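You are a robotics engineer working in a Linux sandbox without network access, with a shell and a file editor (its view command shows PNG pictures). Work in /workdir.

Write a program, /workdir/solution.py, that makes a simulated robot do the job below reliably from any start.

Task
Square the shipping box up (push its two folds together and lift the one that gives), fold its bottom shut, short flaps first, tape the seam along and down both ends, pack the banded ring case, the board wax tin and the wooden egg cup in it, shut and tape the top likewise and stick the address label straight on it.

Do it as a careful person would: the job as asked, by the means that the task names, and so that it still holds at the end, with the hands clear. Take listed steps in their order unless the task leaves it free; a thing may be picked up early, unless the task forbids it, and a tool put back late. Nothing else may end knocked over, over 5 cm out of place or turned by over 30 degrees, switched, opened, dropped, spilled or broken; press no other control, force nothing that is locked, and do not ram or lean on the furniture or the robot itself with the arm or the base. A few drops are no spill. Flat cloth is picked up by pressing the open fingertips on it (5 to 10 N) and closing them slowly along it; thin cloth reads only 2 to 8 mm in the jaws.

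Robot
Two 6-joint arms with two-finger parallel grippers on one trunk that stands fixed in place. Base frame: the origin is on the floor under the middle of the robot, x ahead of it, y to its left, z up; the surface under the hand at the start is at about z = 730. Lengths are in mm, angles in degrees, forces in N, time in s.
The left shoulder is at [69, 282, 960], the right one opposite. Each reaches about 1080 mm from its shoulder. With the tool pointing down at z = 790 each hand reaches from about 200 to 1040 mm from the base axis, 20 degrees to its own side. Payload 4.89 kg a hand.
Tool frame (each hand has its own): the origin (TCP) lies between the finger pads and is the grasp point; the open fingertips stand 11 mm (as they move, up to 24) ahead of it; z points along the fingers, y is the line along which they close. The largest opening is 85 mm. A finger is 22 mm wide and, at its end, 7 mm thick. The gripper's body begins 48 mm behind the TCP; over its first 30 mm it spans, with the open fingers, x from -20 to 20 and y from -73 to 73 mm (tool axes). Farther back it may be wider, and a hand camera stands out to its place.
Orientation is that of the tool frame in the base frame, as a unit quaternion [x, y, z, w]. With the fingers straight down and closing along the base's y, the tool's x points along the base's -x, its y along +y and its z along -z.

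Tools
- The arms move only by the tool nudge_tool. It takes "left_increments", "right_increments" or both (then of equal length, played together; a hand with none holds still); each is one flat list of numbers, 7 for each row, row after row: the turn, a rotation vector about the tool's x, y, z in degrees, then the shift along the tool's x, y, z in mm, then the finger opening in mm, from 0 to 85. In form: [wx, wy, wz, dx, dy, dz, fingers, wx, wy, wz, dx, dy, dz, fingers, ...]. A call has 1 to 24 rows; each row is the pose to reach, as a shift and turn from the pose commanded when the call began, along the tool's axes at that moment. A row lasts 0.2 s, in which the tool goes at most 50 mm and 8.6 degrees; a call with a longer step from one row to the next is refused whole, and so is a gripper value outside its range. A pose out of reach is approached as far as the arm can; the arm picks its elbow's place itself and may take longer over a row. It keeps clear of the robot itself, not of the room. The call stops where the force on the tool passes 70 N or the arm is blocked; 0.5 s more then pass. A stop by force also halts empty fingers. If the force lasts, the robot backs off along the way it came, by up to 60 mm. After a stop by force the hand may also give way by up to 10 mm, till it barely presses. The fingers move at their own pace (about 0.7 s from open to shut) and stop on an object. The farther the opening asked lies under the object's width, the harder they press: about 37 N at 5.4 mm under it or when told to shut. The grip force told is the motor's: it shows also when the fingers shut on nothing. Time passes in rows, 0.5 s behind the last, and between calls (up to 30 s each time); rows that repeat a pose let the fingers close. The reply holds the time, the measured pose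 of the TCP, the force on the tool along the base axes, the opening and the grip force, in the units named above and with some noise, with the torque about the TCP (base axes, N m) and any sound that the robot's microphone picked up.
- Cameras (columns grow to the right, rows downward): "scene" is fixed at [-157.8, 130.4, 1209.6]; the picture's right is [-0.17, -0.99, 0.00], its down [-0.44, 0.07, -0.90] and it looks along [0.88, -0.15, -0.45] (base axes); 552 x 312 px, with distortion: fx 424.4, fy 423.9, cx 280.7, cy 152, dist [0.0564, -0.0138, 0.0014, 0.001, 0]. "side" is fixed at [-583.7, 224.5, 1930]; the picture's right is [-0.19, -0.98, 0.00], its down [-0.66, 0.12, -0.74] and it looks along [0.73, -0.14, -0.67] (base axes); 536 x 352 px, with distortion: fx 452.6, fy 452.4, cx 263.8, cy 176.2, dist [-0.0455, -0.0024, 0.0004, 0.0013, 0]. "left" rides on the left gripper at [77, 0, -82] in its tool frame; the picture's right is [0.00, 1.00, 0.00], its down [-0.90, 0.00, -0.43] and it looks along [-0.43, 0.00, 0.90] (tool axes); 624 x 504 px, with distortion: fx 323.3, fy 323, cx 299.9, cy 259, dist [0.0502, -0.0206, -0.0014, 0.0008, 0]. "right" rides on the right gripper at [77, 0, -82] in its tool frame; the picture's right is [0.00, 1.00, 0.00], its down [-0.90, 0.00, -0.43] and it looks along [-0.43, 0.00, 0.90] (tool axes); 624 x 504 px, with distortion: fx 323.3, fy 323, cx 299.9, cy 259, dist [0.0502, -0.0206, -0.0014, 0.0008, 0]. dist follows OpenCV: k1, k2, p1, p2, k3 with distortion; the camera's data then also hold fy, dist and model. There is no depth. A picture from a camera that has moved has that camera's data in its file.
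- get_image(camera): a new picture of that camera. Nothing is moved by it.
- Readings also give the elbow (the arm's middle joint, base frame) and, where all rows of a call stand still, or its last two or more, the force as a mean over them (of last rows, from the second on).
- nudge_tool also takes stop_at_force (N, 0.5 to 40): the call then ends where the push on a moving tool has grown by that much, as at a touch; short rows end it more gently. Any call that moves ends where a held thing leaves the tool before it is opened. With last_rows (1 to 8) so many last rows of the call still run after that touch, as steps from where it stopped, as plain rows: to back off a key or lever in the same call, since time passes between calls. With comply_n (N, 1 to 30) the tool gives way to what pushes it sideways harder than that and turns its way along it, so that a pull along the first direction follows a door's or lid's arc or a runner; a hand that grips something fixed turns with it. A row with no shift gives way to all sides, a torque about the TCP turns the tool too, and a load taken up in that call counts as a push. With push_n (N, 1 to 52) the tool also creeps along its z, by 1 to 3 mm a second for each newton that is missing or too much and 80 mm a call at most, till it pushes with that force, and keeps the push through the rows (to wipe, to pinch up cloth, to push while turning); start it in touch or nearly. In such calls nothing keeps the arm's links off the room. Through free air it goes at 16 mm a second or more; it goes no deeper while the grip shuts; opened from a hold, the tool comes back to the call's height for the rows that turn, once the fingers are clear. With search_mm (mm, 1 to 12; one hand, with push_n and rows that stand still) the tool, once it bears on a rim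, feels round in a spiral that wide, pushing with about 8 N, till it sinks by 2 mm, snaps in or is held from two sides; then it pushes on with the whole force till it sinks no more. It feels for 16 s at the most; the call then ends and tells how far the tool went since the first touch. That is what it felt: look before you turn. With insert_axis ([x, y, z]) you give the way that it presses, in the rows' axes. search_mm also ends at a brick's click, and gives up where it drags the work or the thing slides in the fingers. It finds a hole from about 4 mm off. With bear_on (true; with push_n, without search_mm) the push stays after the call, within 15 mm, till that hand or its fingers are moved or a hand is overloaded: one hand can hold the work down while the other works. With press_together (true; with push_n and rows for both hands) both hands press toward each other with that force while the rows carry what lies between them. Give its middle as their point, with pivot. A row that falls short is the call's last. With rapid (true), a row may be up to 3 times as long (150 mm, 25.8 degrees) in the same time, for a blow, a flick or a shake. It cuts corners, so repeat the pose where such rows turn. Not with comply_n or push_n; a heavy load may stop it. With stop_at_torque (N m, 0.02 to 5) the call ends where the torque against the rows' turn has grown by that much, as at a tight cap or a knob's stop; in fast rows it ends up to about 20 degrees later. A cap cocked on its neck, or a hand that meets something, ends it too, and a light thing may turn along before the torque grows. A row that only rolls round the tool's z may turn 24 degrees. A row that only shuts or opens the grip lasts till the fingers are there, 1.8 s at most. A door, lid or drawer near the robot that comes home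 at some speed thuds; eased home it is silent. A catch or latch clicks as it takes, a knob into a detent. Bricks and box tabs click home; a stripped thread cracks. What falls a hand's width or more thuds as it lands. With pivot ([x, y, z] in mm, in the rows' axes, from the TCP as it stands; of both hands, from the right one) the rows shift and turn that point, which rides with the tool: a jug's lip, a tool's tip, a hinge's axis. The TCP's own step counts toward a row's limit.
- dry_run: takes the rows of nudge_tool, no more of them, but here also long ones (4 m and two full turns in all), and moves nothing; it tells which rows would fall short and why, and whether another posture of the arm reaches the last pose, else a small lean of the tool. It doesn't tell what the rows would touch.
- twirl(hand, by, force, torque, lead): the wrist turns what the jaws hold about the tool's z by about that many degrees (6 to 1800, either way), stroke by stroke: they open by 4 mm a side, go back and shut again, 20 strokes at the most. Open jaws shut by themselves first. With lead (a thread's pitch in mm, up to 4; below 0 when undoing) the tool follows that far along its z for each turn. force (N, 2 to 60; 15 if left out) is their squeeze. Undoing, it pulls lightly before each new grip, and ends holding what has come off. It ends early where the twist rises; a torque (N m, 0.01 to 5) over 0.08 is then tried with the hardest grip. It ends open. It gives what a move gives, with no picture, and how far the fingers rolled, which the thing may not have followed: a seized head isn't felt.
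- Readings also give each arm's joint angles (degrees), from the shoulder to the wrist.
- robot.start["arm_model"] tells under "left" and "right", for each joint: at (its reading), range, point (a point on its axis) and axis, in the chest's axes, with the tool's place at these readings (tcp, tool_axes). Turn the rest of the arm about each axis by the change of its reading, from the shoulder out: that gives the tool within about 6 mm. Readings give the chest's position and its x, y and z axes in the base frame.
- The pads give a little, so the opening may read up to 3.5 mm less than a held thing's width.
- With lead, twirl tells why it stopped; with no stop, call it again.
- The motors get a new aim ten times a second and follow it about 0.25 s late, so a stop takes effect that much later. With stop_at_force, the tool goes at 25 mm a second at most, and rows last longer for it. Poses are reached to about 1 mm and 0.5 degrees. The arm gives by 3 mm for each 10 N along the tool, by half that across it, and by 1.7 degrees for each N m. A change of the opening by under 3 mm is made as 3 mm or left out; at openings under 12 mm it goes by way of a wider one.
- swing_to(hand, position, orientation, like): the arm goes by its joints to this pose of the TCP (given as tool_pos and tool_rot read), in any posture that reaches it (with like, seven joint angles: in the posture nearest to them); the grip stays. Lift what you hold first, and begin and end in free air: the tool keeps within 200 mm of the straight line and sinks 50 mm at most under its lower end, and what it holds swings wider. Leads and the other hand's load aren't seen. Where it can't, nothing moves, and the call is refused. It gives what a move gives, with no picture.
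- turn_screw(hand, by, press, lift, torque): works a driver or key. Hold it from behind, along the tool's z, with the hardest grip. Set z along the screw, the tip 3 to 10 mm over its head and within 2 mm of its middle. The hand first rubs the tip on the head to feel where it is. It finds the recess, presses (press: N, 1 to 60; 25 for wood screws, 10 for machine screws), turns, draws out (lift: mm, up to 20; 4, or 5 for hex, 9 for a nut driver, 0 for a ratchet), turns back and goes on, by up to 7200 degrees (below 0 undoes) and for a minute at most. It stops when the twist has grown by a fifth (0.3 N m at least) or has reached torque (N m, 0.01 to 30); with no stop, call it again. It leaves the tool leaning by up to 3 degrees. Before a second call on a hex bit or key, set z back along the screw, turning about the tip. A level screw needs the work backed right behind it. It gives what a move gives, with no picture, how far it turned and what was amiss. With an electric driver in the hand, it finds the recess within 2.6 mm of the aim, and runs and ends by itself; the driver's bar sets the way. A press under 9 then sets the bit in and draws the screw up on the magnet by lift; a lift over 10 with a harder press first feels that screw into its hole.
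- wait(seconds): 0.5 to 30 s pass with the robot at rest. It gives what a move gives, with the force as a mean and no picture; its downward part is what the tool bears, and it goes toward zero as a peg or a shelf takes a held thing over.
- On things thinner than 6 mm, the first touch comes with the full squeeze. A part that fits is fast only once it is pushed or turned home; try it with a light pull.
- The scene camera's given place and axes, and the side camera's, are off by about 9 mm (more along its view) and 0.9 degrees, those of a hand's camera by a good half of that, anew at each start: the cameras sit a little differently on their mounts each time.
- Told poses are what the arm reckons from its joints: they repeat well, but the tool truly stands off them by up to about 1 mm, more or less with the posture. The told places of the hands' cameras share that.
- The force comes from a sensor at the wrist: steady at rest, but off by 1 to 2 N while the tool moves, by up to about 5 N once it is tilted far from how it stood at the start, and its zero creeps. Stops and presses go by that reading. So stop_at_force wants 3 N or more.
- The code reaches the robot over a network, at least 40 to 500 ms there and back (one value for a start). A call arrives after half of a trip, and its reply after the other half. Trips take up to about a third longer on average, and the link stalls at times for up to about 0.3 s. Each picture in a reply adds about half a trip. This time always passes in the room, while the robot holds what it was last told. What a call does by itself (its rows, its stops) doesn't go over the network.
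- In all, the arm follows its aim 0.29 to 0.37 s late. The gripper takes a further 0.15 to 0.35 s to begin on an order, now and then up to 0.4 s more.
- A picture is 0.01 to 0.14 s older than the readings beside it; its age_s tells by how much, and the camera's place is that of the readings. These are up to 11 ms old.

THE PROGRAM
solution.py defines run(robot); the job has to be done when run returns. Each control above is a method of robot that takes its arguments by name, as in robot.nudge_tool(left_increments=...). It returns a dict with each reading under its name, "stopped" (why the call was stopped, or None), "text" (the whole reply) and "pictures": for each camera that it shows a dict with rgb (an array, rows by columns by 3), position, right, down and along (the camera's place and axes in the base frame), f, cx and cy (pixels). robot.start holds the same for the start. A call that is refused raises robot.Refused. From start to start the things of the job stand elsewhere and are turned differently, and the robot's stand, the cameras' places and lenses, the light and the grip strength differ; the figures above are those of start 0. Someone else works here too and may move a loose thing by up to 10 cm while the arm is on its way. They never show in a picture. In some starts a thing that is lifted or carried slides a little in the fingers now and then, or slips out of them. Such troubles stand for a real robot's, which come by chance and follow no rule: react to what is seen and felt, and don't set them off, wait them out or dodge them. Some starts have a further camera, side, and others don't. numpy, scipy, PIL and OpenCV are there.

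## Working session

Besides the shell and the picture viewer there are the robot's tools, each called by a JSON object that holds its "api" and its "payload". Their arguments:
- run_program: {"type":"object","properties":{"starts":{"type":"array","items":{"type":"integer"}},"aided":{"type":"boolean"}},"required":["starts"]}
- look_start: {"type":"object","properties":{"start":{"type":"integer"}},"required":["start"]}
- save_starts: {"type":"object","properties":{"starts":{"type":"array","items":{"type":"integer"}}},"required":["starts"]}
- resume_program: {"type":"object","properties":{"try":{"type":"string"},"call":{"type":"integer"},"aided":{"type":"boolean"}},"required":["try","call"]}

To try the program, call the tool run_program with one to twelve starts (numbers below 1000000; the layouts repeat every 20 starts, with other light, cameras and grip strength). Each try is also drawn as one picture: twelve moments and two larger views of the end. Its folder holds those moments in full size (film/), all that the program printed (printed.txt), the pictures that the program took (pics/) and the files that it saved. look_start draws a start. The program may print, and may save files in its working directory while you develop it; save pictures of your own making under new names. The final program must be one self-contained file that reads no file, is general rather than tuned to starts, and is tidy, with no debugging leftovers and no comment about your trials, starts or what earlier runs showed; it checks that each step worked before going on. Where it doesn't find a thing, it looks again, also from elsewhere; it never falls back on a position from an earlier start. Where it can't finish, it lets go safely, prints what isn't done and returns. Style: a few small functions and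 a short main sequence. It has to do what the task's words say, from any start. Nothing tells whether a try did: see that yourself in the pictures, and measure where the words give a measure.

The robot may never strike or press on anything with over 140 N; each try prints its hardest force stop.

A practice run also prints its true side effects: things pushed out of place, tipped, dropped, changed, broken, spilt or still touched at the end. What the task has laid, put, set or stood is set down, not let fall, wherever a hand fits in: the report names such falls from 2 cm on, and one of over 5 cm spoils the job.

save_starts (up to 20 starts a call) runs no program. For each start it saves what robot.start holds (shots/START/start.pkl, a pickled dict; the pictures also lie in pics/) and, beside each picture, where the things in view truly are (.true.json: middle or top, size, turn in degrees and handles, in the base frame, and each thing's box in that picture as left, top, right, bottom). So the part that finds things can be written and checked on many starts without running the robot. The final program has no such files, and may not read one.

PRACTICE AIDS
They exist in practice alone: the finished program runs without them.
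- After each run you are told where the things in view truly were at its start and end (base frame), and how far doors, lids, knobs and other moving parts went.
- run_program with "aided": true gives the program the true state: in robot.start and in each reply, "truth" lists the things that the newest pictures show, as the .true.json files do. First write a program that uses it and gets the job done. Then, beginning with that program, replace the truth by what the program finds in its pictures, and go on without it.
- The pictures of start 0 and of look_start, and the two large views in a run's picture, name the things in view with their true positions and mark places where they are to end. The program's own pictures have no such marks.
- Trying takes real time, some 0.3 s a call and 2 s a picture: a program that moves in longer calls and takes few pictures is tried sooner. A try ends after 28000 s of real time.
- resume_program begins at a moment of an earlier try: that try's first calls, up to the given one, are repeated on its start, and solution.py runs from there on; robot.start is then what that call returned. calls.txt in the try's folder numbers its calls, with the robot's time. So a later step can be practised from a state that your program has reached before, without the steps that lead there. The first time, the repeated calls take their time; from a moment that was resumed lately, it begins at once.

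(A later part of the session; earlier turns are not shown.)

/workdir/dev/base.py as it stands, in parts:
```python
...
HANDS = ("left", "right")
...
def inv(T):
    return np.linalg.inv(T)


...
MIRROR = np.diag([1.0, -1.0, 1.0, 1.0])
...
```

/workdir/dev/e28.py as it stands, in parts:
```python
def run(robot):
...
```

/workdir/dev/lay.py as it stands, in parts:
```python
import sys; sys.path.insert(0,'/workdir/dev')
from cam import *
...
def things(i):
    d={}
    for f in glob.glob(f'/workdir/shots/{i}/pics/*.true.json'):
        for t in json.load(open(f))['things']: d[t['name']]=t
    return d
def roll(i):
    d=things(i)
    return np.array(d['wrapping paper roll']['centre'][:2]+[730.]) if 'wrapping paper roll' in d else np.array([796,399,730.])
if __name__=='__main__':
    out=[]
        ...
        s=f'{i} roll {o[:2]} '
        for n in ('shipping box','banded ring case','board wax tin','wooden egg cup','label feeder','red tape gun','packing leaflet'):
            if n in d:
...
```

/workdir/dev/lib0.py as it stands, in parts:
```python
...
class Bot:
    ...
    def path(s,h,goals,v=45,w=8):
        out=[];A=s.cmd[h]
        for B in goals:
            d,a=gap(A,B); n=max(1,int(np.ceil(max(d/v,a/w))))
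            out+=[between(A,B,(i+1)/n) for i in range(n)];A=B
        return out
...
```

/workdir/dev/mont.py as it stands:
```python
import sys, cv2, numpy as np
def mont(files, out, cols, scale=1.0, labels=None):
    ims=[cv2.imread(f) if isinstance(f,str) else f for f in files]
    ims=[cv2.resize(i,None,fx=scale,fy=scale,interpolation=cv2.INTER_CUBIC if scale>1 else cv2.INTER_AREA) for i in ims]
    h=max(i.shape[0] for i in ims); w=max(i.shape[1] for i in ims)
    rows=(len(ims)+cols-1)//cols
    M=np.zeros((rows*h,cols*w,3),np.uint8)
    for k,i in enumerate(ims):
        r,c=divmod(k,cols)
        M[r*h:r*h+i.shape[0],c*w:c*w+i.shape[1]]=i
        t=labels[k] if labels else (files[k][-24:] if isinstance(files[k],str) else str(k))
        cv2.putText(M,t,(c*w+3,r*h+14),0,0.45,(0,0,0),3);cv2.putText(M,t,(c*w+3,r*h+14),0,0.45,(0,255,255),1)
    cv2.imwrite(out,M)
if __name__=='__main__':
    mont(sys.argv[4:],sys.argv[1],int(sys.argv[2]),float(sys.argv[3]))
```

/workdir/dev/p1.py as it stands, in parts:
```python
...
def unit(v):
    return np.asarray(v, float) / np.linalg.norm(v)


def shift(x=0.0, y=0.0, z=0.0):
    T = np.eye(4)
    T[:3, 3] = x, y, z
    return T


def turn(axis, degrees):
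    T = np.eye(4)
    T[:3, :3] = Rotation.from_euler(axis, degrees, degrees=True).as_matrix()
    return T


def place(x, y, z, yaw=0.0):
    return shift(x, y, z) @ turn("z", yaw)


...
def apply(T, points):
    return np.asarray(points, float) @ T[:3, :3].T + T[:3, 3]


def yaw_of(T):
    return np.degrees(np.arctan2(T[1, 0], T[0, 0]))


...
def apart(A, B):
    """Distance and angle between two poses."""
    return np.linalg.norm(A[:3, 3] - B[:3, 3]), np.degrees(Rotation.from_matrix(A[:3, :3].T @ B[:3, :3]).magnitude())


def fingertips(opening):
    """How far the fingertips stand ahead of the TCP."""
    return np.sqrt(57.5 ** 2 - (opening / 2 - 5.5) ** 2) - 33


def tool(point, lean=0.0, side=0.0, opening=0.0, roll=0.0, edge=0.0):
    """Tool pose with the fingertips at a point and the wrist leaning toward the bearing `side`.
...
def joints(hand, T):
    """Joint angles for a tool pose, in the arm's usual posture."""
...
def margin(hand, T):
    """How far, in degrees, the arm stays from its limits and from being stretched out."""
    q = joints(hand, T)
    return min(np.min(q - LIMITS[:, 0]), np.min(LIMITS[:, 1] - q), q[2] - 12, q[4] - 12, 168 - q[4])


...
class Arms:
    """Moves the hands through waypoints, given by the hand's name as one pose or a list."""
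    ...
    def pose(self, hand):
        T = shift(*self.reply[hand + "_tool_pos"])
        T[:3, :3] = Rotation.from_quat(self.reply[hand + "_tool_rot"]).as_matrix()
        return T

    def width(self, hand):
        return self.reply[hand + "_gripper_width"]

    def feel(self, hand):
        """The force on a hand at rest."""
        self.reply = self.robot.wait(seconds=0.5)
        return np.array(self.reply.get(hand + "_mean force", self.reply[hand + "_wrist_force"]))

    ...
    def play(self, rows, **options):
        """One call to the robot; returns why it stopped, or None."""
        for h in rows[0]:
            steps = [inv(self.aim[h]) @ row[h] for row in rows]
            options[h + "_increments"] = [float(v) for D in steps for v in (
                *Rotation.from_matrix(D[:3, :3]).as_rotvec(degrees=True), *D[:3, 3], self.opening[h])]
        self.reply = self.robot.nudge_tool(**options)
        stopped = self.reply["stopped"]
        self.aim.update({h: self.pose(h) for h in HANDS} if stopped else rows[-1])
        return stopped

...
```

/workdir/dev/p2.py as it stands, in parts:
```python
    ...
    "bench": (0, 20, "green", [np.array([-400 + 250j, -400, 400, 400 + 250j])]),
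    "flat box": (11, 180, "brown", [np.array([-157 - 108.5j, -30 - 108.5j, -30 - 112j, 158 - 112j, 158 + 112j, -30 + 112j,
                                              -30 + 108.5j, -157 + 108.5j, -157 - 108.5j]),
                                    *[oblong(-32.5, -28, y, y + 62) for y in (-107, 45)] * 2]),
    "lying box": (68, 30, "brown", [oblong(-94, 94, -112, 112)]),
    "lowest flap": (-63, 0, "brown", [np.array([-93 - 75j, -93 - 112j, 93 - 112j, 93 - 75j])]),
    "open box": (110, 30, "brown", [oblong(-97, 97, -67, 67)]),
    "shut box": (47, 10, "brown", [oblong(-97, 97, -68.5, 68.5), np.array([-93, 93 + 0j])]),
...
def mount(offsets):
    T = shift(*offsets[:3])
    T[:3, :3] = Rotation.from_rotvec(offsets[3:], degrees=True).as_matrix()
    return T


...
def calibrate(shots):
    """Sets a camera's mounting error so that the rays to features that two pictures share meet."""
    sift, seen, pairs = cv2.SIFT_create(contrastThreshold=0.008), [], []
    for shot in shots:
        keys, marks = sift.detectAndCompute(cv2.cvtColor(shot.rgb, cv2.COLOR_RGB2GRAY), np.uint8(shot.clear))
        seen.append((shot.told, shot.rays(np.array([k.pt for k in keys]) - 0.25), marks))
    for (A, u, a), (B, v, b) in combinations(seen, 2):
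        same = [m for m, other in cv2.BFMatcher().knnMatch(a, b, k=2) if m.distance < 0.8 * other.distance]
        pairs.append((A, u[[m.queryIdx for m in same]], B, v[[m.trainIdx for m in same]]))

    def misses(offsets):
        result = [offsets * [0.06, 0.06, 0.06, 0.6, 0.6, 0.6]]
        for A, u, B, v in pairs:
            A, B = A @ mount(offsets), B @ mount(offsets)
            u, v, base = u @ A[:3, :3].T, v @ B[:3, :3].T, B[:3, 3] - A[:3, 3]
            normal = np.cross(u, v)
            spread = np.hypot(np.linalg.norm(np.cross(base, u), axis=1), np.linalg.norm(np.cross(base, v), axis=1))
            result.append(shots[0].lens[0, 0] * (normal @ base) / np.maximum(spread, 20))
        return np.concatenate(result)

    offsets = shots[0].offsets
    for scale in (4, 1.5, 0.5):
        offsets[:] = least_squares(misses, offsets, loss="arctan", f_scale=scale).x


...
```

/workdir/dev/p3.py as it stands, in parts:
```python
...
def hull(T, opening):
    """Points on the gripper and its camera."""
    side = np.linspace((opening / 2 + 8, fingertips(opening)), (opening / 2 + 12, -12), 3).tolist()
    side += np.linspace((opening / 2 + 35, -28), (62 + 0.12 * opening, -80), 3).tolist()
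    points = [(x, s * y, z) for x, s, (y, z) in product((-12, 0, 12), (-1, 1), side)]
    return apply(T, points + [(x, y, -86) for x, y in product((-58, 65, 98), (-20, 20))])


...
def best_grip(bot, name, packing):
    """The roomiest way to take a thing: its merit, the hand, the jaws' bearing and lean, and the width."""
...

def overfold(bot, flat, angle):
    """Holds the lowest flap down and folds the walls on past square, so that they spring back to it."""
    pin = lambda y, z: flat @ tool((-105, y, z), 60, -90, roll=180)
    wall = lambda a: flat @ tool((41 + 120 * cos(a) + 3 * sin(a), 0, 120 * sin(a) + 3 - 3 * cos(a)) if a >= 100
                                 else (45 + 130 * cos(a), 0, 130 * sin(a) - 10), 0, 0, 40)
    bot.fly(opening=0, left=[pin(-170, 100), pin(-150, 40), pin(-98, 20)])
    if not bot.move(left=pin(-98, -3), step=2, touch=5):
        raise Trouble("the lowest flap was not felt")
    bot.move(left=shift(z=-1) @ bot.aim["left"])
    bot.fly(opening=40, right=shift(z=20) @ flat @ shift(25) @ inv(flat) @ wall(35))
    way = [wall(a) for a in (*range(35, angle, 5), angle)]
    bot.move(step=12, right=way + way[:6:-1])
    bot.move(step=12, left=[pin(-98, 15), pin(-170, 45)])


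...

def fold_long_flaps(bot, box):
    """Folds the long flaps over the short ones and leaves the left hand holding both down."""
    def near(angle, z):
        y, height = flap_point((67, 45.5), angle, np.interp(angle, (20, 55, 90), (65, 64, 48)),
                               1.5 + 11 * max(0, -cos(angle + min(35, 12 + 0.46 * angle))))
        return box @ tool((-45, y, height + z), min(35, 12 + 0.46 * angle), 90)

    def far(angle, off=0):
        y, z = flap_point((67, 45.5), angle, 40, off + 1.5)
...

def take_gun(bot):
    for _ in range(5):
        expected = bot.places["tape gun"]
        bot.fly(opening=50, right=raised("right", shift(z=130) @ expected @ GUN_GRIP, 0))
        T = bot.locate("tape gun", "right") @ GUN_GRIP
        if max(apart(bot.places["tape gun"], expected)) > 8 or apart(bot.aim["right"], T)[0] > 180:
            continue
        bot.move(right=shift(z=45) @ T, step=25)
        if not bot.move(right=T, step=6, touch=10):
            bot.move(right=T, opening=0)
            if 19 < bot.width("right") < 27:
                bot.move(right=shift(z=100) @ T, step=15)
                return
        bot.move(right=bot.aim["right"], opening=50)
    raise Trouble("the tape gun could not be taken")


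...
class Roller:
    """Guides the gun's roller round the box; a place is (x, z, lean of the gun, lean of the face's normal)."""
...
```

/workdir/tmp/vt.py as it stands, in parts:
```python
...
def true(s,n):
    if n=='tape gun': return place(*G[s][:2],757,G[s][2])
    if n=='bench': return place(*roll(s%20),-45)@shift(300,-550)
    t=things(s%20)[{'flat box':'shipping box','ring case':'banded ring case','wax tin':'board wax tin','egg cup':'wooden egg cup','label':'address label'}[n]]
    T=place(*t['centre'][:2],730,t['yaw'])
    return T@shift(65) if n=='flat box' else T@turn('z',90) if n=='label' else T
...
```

```bash
cd /workdir; cat > dev/fake.py <<'E'
import sys,inspect,collections; sys.path.insert(0,'/workdir/dev')
from lay import things,roll
exec(''.join(open(f'/workdir/dev/p{i}.py').read() for i in (1,2,3)))
np.set_printoptions(precision=0,suppress=True,linewidth=220)
GUN={8:(979,-175,55),18:(886,-242,58),11:(944,-281,55),13:(911,-252,52),12:(925,-213,51),10:(1088,-213,56),16:(1050,-246,55),4:(970,-322,50),7:(1014,-206,56)}
def layout(i):
    d=things(i); W={}; W['bench']=place(*roll(i),-45)@shift(309,-544)
    for n,m in {'flat box':'shipping box','ring case':'banded ring case','wax tin':'board wax tin','egg cup':'wooden egg cup','label':'address label','tape gun':'red tape gun'}.items():
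        if m in d: T=place(*d[m]['centre'][:2],730,d[m]['yaw'])
        elif n=='tape gun' and i in GUN: T=place(*GUN[i][:2],730,GUN[i][2])
        else: T=W['bench']@{'tape gun':place(280,235,0,100),'ring case':place(260,60,0,30),'wax tin':place(-300,80,0),'egg cup':place(-350,150,0),'label':place(-280,330,0,90)}[n]
        W[n]=T@shift(65) if n=='flat box' else T@turn('z',90) if n=='label' and m in d else place(*T[:3,3],yaw_of(W['bench'])) if n in('wax tin','egg cup') else T
    return W
def chain(h,T):
    q=joints(h,T); A=shift(60,-420,960)@turn('z',q[0])@turn('y',q[1]); B=A@shift(z=425)@turn('y',q[2]); C=B@shift(0,0,392); D=C@shift(0,134,0)
    P=np.array([A[:3,3],B[:3,3],C[:3,3],D[:3,3]])*([1,-1,1] if h=='left' else 1)
    P=np.vstack([P,apply(T,[(0,0,-242),(0,0,-125)])])
    return np.vstack([np.linspace(a,b,n) for a,b,n in zip(P,P[1:],(8,10,4,3,4))])
class Fake:
    class Refused(Exception): pass
    def __init__(s,W):
        s.T={'left':tool((675,328,1057),0,180,85),'right':tool((624,-205,992),0,180,85)}; s.g={'left':85,'right':85}; s.W=W; s.start=s.rep(); s.log={}; s.t=0; s.n=0; s.bot=None
    def rep(s,stop=None):
        r={'stopped':stop,'pictures':{}}
        for h in HANDS: r.update({h+'_tool_pos':s.T[h][:3,3],h+'_tool_rot':Rotation.from_matrix(s.T[h][:3,:3]).as_quat(),h+'_gripper_width':max(s.g[h],23 if 'take_gun' in s.where() and s.g[h]==0 else 0)+(2.5 if s.g[h] in(46,52,42,72) else 0),h+'_wrist_force':[0,0,0]})
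        return r
    def where(s): return [f.function for f in inspect.stack(0) if f.function not in ('rep','where','nudge_tool','play','move','run','<module>','<lambda>','one','note')]
    def wait(s,seconds): s.t+=1.2; s.n+=1; return s.rep()
    def note(s,w,k,v,extra=''):
        key=(w,k)
        if key not in s.log or v<s.log[key][0]: s.log[key]=(v,extra)
    def nudge_tool(s,stop_at_force=None,**kw):
        R={k[:-11]:np.reshape(v,(-1,7)) for k,v in kw.items()}; base=dict(s.T); n=len(next(iter(R.values()))); s.t+=n*.2+.9; s.n+=1
        w=s.where(); tag='/'.join(x for x in w[:3][::-1])
        for i in range(n):
            for h,r in R.items():
                T=base[h]@mount(np.r_[r[i,3:6],r[i,:3]]); d,a=apart(T,s.T[h]); assert d<50 and a<8.6,(d,a,w)
                jump=np.abs(joints(h,T)-joints(h,s.T[h])).max(); s.note(tag,'jump'+h[0],-jump)
                s.T[h]=T; s.g[h]=r[i,6]; s.note(tag,'ik'+h[0],margin(h,T),joints(h,T))
                H=hull(T,s.g[h]); C=chain(h,T); s.note(tag,'tab'+h[0],min(H[:,2].min()+5,C[:,2].min()-45)-730)
                for nme,P in (s.bot.places if s.bot and 'label' in s.bot.places else s.W).items():
                    if nme in BLOCKS and nme not in('flat box','open box'): s.note(tag,nme+h[0],min(gap(H,P,BLOCKS[nme]),gap(C,P,BLOCKS[nme])-45))
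                s.note(tag,'trunk'+h[0],np.hypot(C[12:,0],np.maximum(0,np.abs(C[12:,1])-100)).min()-45-130)
            A,B=chain('left',s.T['left']),chain('right',s.T['right']); s.note(tag,'arms',np.linalg.norm(A[:,None]-B,axis=-1).min()-85)
            if stop_at_force and ((w[0]=='overfold' and i==n-3) or (w[0]=='fold_long_flaps' and i==n//2)): return s.rep('force')
        return s.rep()
calibrate=lambda s:None
Bot.shot=lambda s,h:None
def match(name,shots,guess,reach):
    if name in WORLD and (name=='flat box' or name not in FAKE.bot.places): return WORLD[name],.8
    return guess,.8-(0.01*abs(guess[2,3]-796) if name=='lying box' else 0)
_init=Bot.__init__
def init(s,r): _init(s,r); r.bot=s
Bot.__init__=init
cnt=[0]
def feel(s,h):
    w=s.robot.where()[1]; cnt[0]+=1; s.robot.wait(.5)
    if w=='carry': return s.pose(h)[:3,2]*-20*(np.linalg.norm(s.pose('left')[:3,3]-s.pose('right')[:3,3])<270)
    if w=='fold_long_flaps': return np.array([0,0,20.*(s.pose('left')[2,3]-BOXZ[0]<75)])
    return np.zeros(3)
Arms.feel=feel
BOXZ=[0]; _fl=fold_long_flaps
def fold_long_flaps_(bot,box): BOXZ[0]=box[2,3]; _fl(bot,box)
fold_long_flaps=fold_long_flaps_
def land(s,force,*p): s.roll(force,p); s.bot.robot.t+=5; return inv(s.box)@s.pose(*p)
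Roller.land=land
_d,_t,_p=drag_flat,turn_flat,park
def drag_flat(b,f,g): _d(b,f,g); WORLD['flat box']=place(*g[:3,3],yaw_of(f)); EV.append('drag')
def turn_flat(b,f,a):
    mv=b.move; first=[]
    def m(**k):
        mv(**k); first.append(np.degrees(np.arctan2(*(b.aim['right']-b.aim['left'])[1::-1,3])))
    b.move=m; _t(b,f,a); del b.move; WORLD['flat box']=f@turn('z',first[-1]-first[1]); EV.append(f'turn{first[-1]-first[1]:.0f}')
def park(b,n):
    g=best_grip(b,n,False); _p(b,n); EV.append(f"{n[-3:]}:{g[1][0]}{g[0]:.0f}/{g[4]}>{(inv(b.places['bench'])@b.places[n])[:2,3]}")
def one(i,W=None):
    global WORLD,FAKE,EV
    WORLD=W or layout(i); FAKE=Fake(dict(WORLD)); EV=[]; run(FAKE)
    print(i,f't={FAKE.t:.0f} calls={FAKE.n}',*EV); return FAKE.log
if __name__=='__main__':
    from multiprocessing import Pool
    ids=[int(a) for a in sys.argv[1:]] or range(20)
    with Pool(2) as p: logs=p.map(one,ids,1)
    bad=collections.defaultdict(list)
    for i,L in zip(ids,logs):
        for (w,k),(v,e) in L.items():
            lim={'ik':0,'ju':-25,'ta':3,'ar':25,'tr':20}.get(k[:2],6) if not k.startswith('tape') else 6
            if v<lim: bad[w,k].append((v,i,e))
    for (w,k),v in bad.items():
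        m=min(v,key=lambda x:x[0]); print(f'{w:50s}{k:11s} n={len(v)} worst {m[0]:.0f} @{m[1]} {m[2]}',[x[1] for x in v][:8])
E
time OMP_NUM_THREADS=1 python dev/fake.py 7 10 2>&1 | tail -60
```

```text
The box is packed, taped and labelled.
7 t=930 calls=344 drag turn15
The box is packed, taped and labelled.
10 t=976 calls=368 tin:r14/56>[-357.  163.] ase:r14/50>[-160.  315.] drag turn21
square_up/overfold/fly                            arms        n=2 worst -0 @10  [7, 10]
mapstar/square_up/overfold                        tabl        n=2 worst -6 @10  [7, 10]
find_box/look_down/fly                            ikr         n=2 worst -12 @10 [-6. 79.  0. 25. 57. 22.] [7, 10]
mapstar/seal/take_gun                             tape gunr   n=2 worst 0 @7  [7, 10]
seal/lay_tape/roll                                trunkr      n=1 worst -37 @7  [7]
seal/return_gun/fly                               tape gunr   n=2 worst 0 @7  [7, 10]
seal/return_gun/fly                               trunkr      n=1 worst -37 @7  [7]
mapstar/seal/return_gun                           tape gunr   n=2 worst 0 @7  [7, 10]
mapstar/seal/fly                                  ikr         n=2 worst -12 @7 [-6. 80.  0. 26. 57. 22.] [7, 10]
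turn_upright/tip_over/carry                       benchl      n=2 worst -14 @7  [7, 10]
turn_upright/tip_over/carry                       labell      n=2 worst 1 @7  [7, 10]
mapstar/pack/pick                                 ring caser  n=2 worst 6 @10  [7, 10]
mapstar/pack/pick                                 wax tinl    n=2 worst 1 @10  [7, 10]
mapstar/pack/pick                                 egg cupl    n=2 worst 3 @7  [7, 10]
mapstar/stick_label/peel_label                    labell      n=2 worst 0 @7  [7, 10]
park/park/pick                                    ring caser  n=1 worst 6 @10  [10]
park/park/pick                                    wax tinr    n=1 worst 4 @10  [10]
lean_of_walls/rest/fly                            arms        n=1 worst 11 @10  [10]
worker/mapstar/seal                               ikr         n=1 worst -12 @10 [-2. 71.  0. 38. 61. 28.] [10]
seal/take_gun/fly                                 ikr         n=1 worst -12 @10 [-2. 71.  0. 35. 61. 33.] [10]
mapstar/seal/take_gun                             ikr         n=1 worst -12 @10 [ -8.  95.   0. 122.  46. 127.] [10]
seal/return_gun/fly                               ikr         n=1 worst -7 @10 [ -8.  92.   5. 124.  46. 127.] [10]
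mapstar/seal/return_gun                           ikr         n=1 worst -12 @10 [ -8.  95.   0. 123.  46. 127.] [10]
real	0m12.539s
user	0m22.277s
sys	0m0.179s
```

```bash
cd /workdir; cat > tmp/s1.py <<'E'
import sys; sys.path.insert(0,'/workdir/dev')
from fake import *
def stretch(hand,T):
    T = shift(-60, 420, -960) @ (MIRROR @ T @ MIRROR if hand == "left" else T)
    wrist = T[:3, 3] - 242 * T[:3, 2]
    q1 = np.degrees(np.arctan2(wrist[1], wrist[0]) - np.arcsin(134 / np.hypot(*wrist[:2])))
    T = turn("z", -q1) @ T; z=T[:3,2]; a = unit(np.cross([0, 1, 0], z)); c = T[:3, 3] - 242 * z + 100 * a
    return 817-np.hypot(c[0],c[2])
if __name__=='__main__':
  for i in range(20):
    W=layout(i); G=W['tape gun']; known='red tape gun' in things(i) or i in GUN
    print(i,roll(i)[:2],known,G[:2,3],round(yaw_of(G)),(inv(W['bench'])@G)[:2,3],np.array([stretch('right',shift(z=z)@G@tool((u,-19.5,30),p,180,roll=180)@shift(z=fingertips(0))) for u,p,z in ((-50,50,0),(-50,50,130),(-50,44,0),(-50,35,0),(-50,58,0),(-75,50,0),(-100,50,0))]))
E
python tmp/s1.py
```

```text
0 [725. 399.] False [ 923. -236.] 55 [280. 235.] [170. 174. 165. 153. 170. 185. 199.]
1 [760. 435.] False [ 958. -200.] 55 [280. 235.] [132. 137. 127. 114. 132. 148. 163.]
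2 [760. 293.] False [ 958. -342.] 55 [280. 235.] [130. 132. 126. 115. 132. 142. 153.]
3 [796. 470.] False [ 994. -165.] 55 [280. 235.] [ 92.  97.  87.  74.  92. 109. 125.]
4 [760. 293.] True [ 970. -322.] 50 [274. 258.] [134. 138. 130. 117. 135. 149. 163.]
5 [796. 329.] False [ 994. -306.] 55 [280. 235.] [ 97.  99.  92.  81.  98. 110. 122.]
6 [760. 435.] False [ 958. -200.] 55 [280. 235.] [132. 137. 127. 114. 132. 148. 163.]
7 [796. 399.] True [1014. -206.] 56 [273. 270.] [ 73.  77.  68.  56.  73.  88. 103.]
8 [760. 435.] True [ 979. -175.] 55 [277. 268.] [108. 113. 103.  91. 108. 125. 141.]
9 [725. 399.] False [ 923. -236.] 55 [280. 235.] [170. 174. 165. 153. 170. 185. 199.]
10 [866. 399.] True [1088. -213.] 56 [281. 268.] [ -2.   2.  -6. -19.  -1.  13.  28.]
11 [725. 329.] True [ 944. -281.] 55 [277. 268.] [149. 152. 144. 132. 150. 162. 175.]
12 [725. 399.] True [ 925. -213.] 51 [265. 253.] [177. 183. 172. 159. 176. 194. 211.]
13 [690. 364.] True [ 911. -252.] 52 [283. 265.] [190. 195. 186. 173. 191. 206. 222.]
14 [796. 399.] False [ 994. -236.] 55 [280. 235.] [ 97. 102.  93.  80.  98. 112. 127.]
15 [689. 293.] True [ 852. -352.] 67 [262. 203.] [193. 189. 190. 184. 194. 197. 201.]
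16 [831. 364.] True [1050. -246.] 55 [277. 268.] [41. 45. 36. 24. 41. 55. 70.]
17 [725. 399.] False [ 923. -236.] 55 [280. 235.] [170. 174. 165. 153. 170. 185. 199.]
18 [725. 399.] True [ 886. -242.] 58 [258. 205.] [199. 202. 195. 183. 201. 213. 226.]
19 [760. 435.] False [ 958. -200.] 55 [280. 235.] [132. 137. 127. 114. 132. 148. 163.]
```

```bash
cd /workdir; ls runs/038_start7/film | head -20; python dev/mont.py tmp/a.png 2 1.3 shots/13/pics/000_side.png runs/038_start7/film/$(ls runs/038_start7/film | sed -n 9p) 2>&1 | tail -1; ls shots/*/pics/000_side.png
```

```text
00_521s.png
01_578s.png
02_644s.png
03_682s.png
04_695s.png
05_705s.png
06_711s.png
07_717s.png
08_732s.png
09_780s.png
10_824s.png
11_863s.png
shots/0/pics/000_side.png
shots/1/pics/000_side.png
shots/10/pics/000_side.png
shots/11/pics/000_side.png
shots/12/pics/000_side.png
shots/13/pics/000_side.png
shots/14/pics/000_side.png
shots/15/pics/000_side.png
shots/16/pics/000_side.png
shots/17/pics/000_side.png
shots/18/pics/000_side.png
shots/19/pics/000_side.png
shots/2/pics/000_side.png
shots/3/pics/000_side.png
shots/4/pics/000_side.png
shots/5/pics/000_side.png
shots/6/pics/000_side.png
shots/7/pics/000_side.png
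shots/8/pics/000_side.png
shots/9/pics/000_side.png
```

View /workdir/runs/038_start7/film.png

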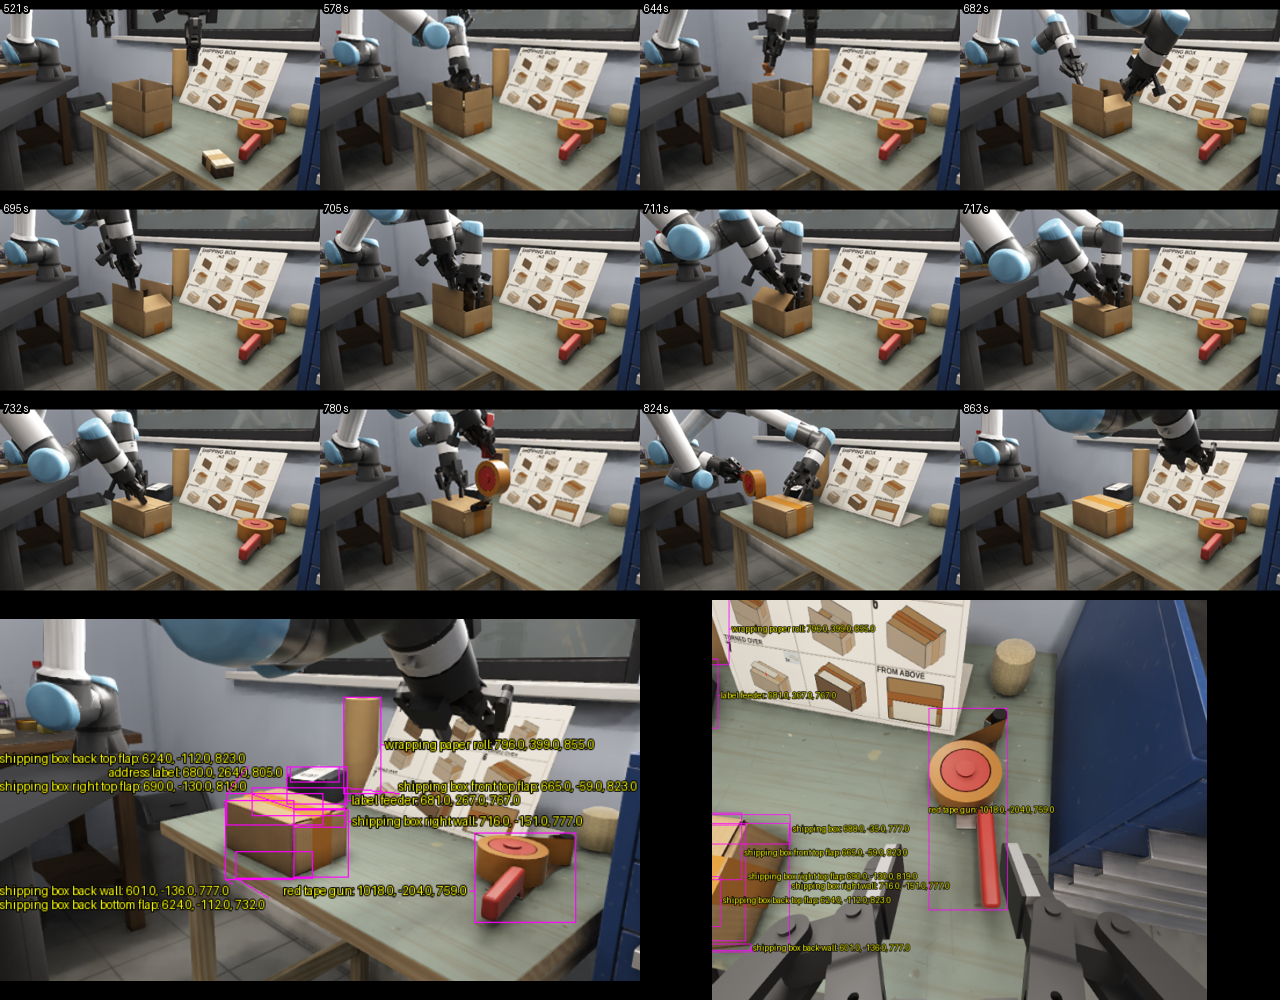

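```bash
cd /workdir && ls && ls dev runs | head -120 && cat dev/p1.py
```

```text
dev
pics
runs
shots
solution.py
start0
tmp
dev:
base.py
c1.py
cam.py
dbg.py
e1.py
e10.py
e11.py
e12.py
e13.py
e14.py
e15.py
e16.py
e17.py
e18.py
e19.py
e2.py
e20.py
e21.py
e22.py
e23.py
e24.py
e25.py
e26.py
e27.py
e28.py
e3.py
e4.py
e5.py
e6.py
e7.py
e8.py
e9.py
fake.py
kin.py
lay.py
lib0.py
mont.py
p1.py
p2.py
p3.py
steps.py
vision.py
zoom.py

runs:
002_start12
003_start12
004_start7
005_start7
006_start7
007_start7
008_start7
009_start12
010_start12
011_start12
012_start7
013_start7
014_start7
015_start7
016_start7
017_start7
018_start7
019_start7
020_start7
021_start7
022_start7
023_start7
024_start7
025_start7
026_start7
027_start7
028_start7
029_start7
030_start7
031_start7
032_start7
033_start7
034_start7
035_start7
036_start7
037_start7
038_start7
039_start7
040_start7
041_start7
042_start116
042_start124
042_start18
042_start31
042_start53
042_start72
042_start8
042_start90
043_start8
"""Sets up a shipping box, packs it, tapes it shut and labels it.

Poses are 4 x 4 matrices in the base frame, in mm. A thing's frame lies on the bench under its middle,
except for the set-up box, whose frame is at the middle of its walls, with x along the seam.
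"""
from itertools import combinations, product

import cv2
import numpy as np
from scipy.optimize import least_squares
from scipy.spatial.transform import Rotation

HANDS = ("left", "right")
TABLE = 730.0


class Trouble(Exception):
    """A step did not work."""


# ---------------------------------------------------------------- geometry

def unit(v):
    return np.asarray(v, float) / np.linalg.norm(v)


def shift(x=0.0, y=0.0, z=0.0):
    T = np.eye(4)
    T[:3, 3] = x, y, z
    return T


def turn(axis, degrees):
    T = np.eye(4)
    T[:3, :3] = Rotation.from_euler(axis, degrees, degrees=True).as_matrix()
    return T


def place(x, y, z, yaw=0.0):
    return shift(x, y, z) @ turn("z", yaw)


def inv(T):
    return np.linalg.inv(T)


def apply(T, points):
    return np.asarray(points, float) @ T[:3, :3].T + T[:3, 3]


def yaw_of(T):
    return np.degrees(np.arctan2(T[1, 0], T[0, 0]))


def wrap(angle, period=360.0):
    return (angle + period / 2) % period - period / 2


def sin(degrees):
    return np.sin(np.radians(degrees))


def cos(degrees):
    return np.cos(np.radians(degrees))


def apart(A, B):
    """Distance and angle between two poses."""
    return np.linalg.norm(A[:3, 3] - B[:3, 3]), np.degrees(Rotation.from_matrix(A[:3, :3].T @ B[:3, :3]).magnitude())


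def fingertips(opening):
    """How far the fingertips stand ahead of the TCP."""
    return np.sqrt(57.5 ** 2 - (opening / 2 - 5.5) ** 2) - 33


def tool(point, lean=0.0, side=0.0, opening=0.0, roll=0.0, edge=0.0):
    """Tool pose with the fingertips at a point and the wrist leaning toward the bearing `side`.

    With no roll the camera is on the side leant to; `edge` picks a point along the tool's x.
    """
    return (shift(*point) @ turn("z", side) @ turn("y", lean) @ turn("x", 180) @ turn("z", roll)
            @ shift(-edge, 0, -fingertips(opening)))


# ---------------------------------------------------------------- arms

MIRROR = np.diag([1.0, -1.0, 1.0, 1.0])
LIMITS = np.array([[-170, 170], [-95, 112], [2, 164], [-66, 273], [-170, 170], [-175, 175]])


def joints(hand, T):
    """Joint angles for a tool pose, in the arm's usual posture."""
    T = shift(-60, 420, -960) @ (MIRROR @ T @ MIRROR if hand == "left" else T)
    wrist = T[:3, 3] - 242 * T[:3, 2]
    q1 = np.degrees(np.arctan2(wrist[1], wrist[0]) - np.arcsin(134 / np.hypot(*wrist[:2])))
    T = turn("z", -q1) @ T
    x, z = T[:3, 0], T[:3, 2]
    a = unit(np.cross([0, 1, 0], z))
    c = T[:3, 3] - 242 * z + 100 * a
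    q3 = np.arccos(np.clip((c[0] ** 2 + c[2] ** 2 - 425 ** 2 - 392 ** 2) / (2 * 425 * 392), -1, 1))
    q2 = np.arctan2(c[0], c[2]) - np.arctan2(392 * np.sin(q3), 425 + 392 * np.cos(q3))
    q4 = (np.degrees(q2 + q3 + np.arctan2(-a[2], -a[0])) + 66) % 360 - 66
    return np.array([q1, *np.degrees([q2, q3]), q4, *np.degrees([np.arccos(z[1]), np.arctan2(x @ np.cross(z, a), x @ a)])])


def forward(hand, q):
    """Tool pose for joint angles."""
    T = (shift(60, -420, 960) @ turn("z", q[0]) @ turn("y", q[1]) @ shift(z=425) @ turn("y", q[2]) @ shift(0, 134, 392)
         @ turn("y", -q[3]) @ shift(100) @ turn("x", 90 - q[4]) @ turn("z", -q[5]) @ turn("y", 180) @ shift(z=242))
    return MIRROR @ T @ MIRROR if hand == "left" else T


def between(hand, A, B, s):
    """A pose on the way from A to B; wide turns follow the joints, which keeps the arm within its range."""
    T = shift(*((1 - s) * A[:3, 3] + s * B[:3, 3]))
    if apart(A, B)[1] > 40 and s < 1:
        J = forward(hand, (1 - s) * joints(hand, A) + s * joints(hand, B))
        return shift(z=max(0.0, T[2, 3] - J[2, 3])) @ J
    T[:3, :3] = A[:3, :3] @ Rotation.from_rotvec(s * Rotation.from_matrix(A[:3, :3].T @ B[:3, :3]).as_rotvec()).as_matrix()
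    return T


def margin(hand, T):
    """How far, in degrees, the arm stays from its limits and from being stretched out."""
    q = joints(hand, T)
    return min(np.min(q - LIMITS[:, 0]), np.min(LIMITS[:, 1] - q), q[2] - 12, q[4] - 12, 168 - q[4])


def raised(hand, T, height):
    """A pose lifted to at least a height, and drawn toward the shoulder as far as the reach demands."""
    T = shift(z=max(0.0, height - T[2, 3])) @ T
    while joints(hand, T)[2] < 22:
        T = shift(*10 * unit(np.array([60, 420 if hand == "left" else -420]) - T[:2, 3])) @ T
    return T


def ends(frame, *poses):
    """The same waypoints at both ends of a frame's x, each end for the hand on its side."""
    left = 0 if frame[1, 0] > 0 else 180
    return {h: [frame @ turn("z", a) @ T for T in poses] for h, a in zip(HANDS, (left, left + 180))}


REST = {"left": tool((430, 430, 1050), 0, 180, 85), "right": tool((430, -430, 1050), 0, 180, 85)}


class Arms:
    """Moves the hands through waypoints, given by the hand's name as one pose or a list."""

    def __init__(self, robot):
        self.robot, self.reply = robot, robot.start
        self.aim = {h: self.pose(h) for h in HANDS}
        self.opening = {h: min(85.0, self.width(h)) for h in HANDS}

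    def pose(self, hand):
        T = shift(*self.reply[hand + "_tool_pos"])
        T[:3, :3] = Rotation.from_quat(self.reply[hand + "_tool_rot"]).as_matrix()
        return T

    def width(self, hand):
        return self.reply[hand + "_gripper_width"]

    def feel(self, hand):
        """The force on a hand at rest."""
        self.reply = self.robot.wait(seconds=0.5)
        return np.array(self.reply.get(hand + "_mean force", self.reply[hand + "_wrist_force"]))

    def rows(self, paths, step, swing):
        """Cuts the ways through the waypoints into rows, the hands keeping pace with each other."""
        rows = [{h: self.aim[h] for h in paths}]
        for k in range(max(map(len, paths.values()))):
            start, goal, count = rows[-1], {h: p[min(k, len(p) - 1)] for h, p in paths.items()}, 1
            while True:
                leg = [start] + [{h: between(h, start[h], goal[h], (i + 1) / count) for h in paths} for i in range(count)]
                excess = max(np.max(np.divide(apart(p[h], q[h]), (step, swing))) for p, q in zip(leg, leg[1:]) for h in paths)
                if excess <= 1.001:
                    break
                if count > 300:
                    raise Trouble("a pose is out of reach")
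                count = max(count + 1, int(count * excess))
            rows += leg[1:]
        return rows[1:]

    def play(self, rows, **options):
        """One call to the robot; returns why it stopped, or None."""
        for h in rows[0]:
            steps = [inv(self.aim[h]) @ row[h] for row in rows]
            options[h + "_increments"] = [float(v) for D in steps for v in (
                *Rotation.from_matrix(D[:3, :3]).as_rotvec(degrees=True), *D[:3, 3], self.opening[h])]
        self.reply = self.robot.nudge_tool(**options)
        stopped = self.reply["stopped"]
        self.aim.update({h: self.pose(h) for h in HANDS} if stopped else rows[-1])
        return stopped

    def move(self, step=40.0, swing=8.0, opening=None, touch=None, **paths):
        """Plays the waypoints, `step` mm and `swing` degrees a row; tells whether a touch ended them."""
        paths = {h: p if isinstance(p, list) else [p] for h, p in paths.items()}
        if opening is not None:
            self.opening.update({h: opening for h in paths})
        idle = {h: self.aim[h] for h in HANDS if h not in paths}
        rows = self.rows(paths, step, swing)
        while rows:
            batch, rows = rows[:24], rows[24:]
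            stopped = self.play(batch, **({"stop_at_force": touch} if touch else {}))
            if stopped:
                if idle:  # a stop also ends the push of a hand that holds something down
                    self.play(self.rows({h: [T] for h, T in idle.items()}, 10, 4))
                if "left the tool" not in stopped:
                    if touch:
                        return True
                    raise Trouble(stopped)
                nearest = np.argmin([sum(sum(apart(row[h], self.aim[h])) for h in paths) for row in batch])
                rows = self.rows({h: [batch[nearest][h]] for h in paths}, step, swing) + batch[nearest + 1:] + rows
            elif any(apart(self.aim[h], self.pose(h))[0] > 10 + np.linalg.norm(self.reply[h + "_wrist_force"]) for h in paths):
                self.aim.update({h: self.pose(h) for h in paths})
                raise Trouble("a hand fell short of its pose")
        return False

    def fly(self, height=990.0, opening=None, step=45.0, **paths):
        """Takes free hands up, across and down to their first waypoints, and on through the others."""
        for h, p in paths.items():
            p = p if isinstance(p, list) else [p]
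            self.aim[h] = self.pose(h)
            paths[h] = [raised(h, self.aim[h], height), raised(h, p[0], height), *p]
        self.move(step=step, **{h: p[0] for h, p in paths.items()})
        self.move(step=step, opening=opening, **{h: p[1:] for h, p in paths.items()})

    def rest(self, *hands):
        """Takes hands out of the way."""
        away = {h: REST[h] for h in hands if apart(self.pose(h), REST[h])[0] > 20}
        if away:
            self.fly(opening=85, **away)
```

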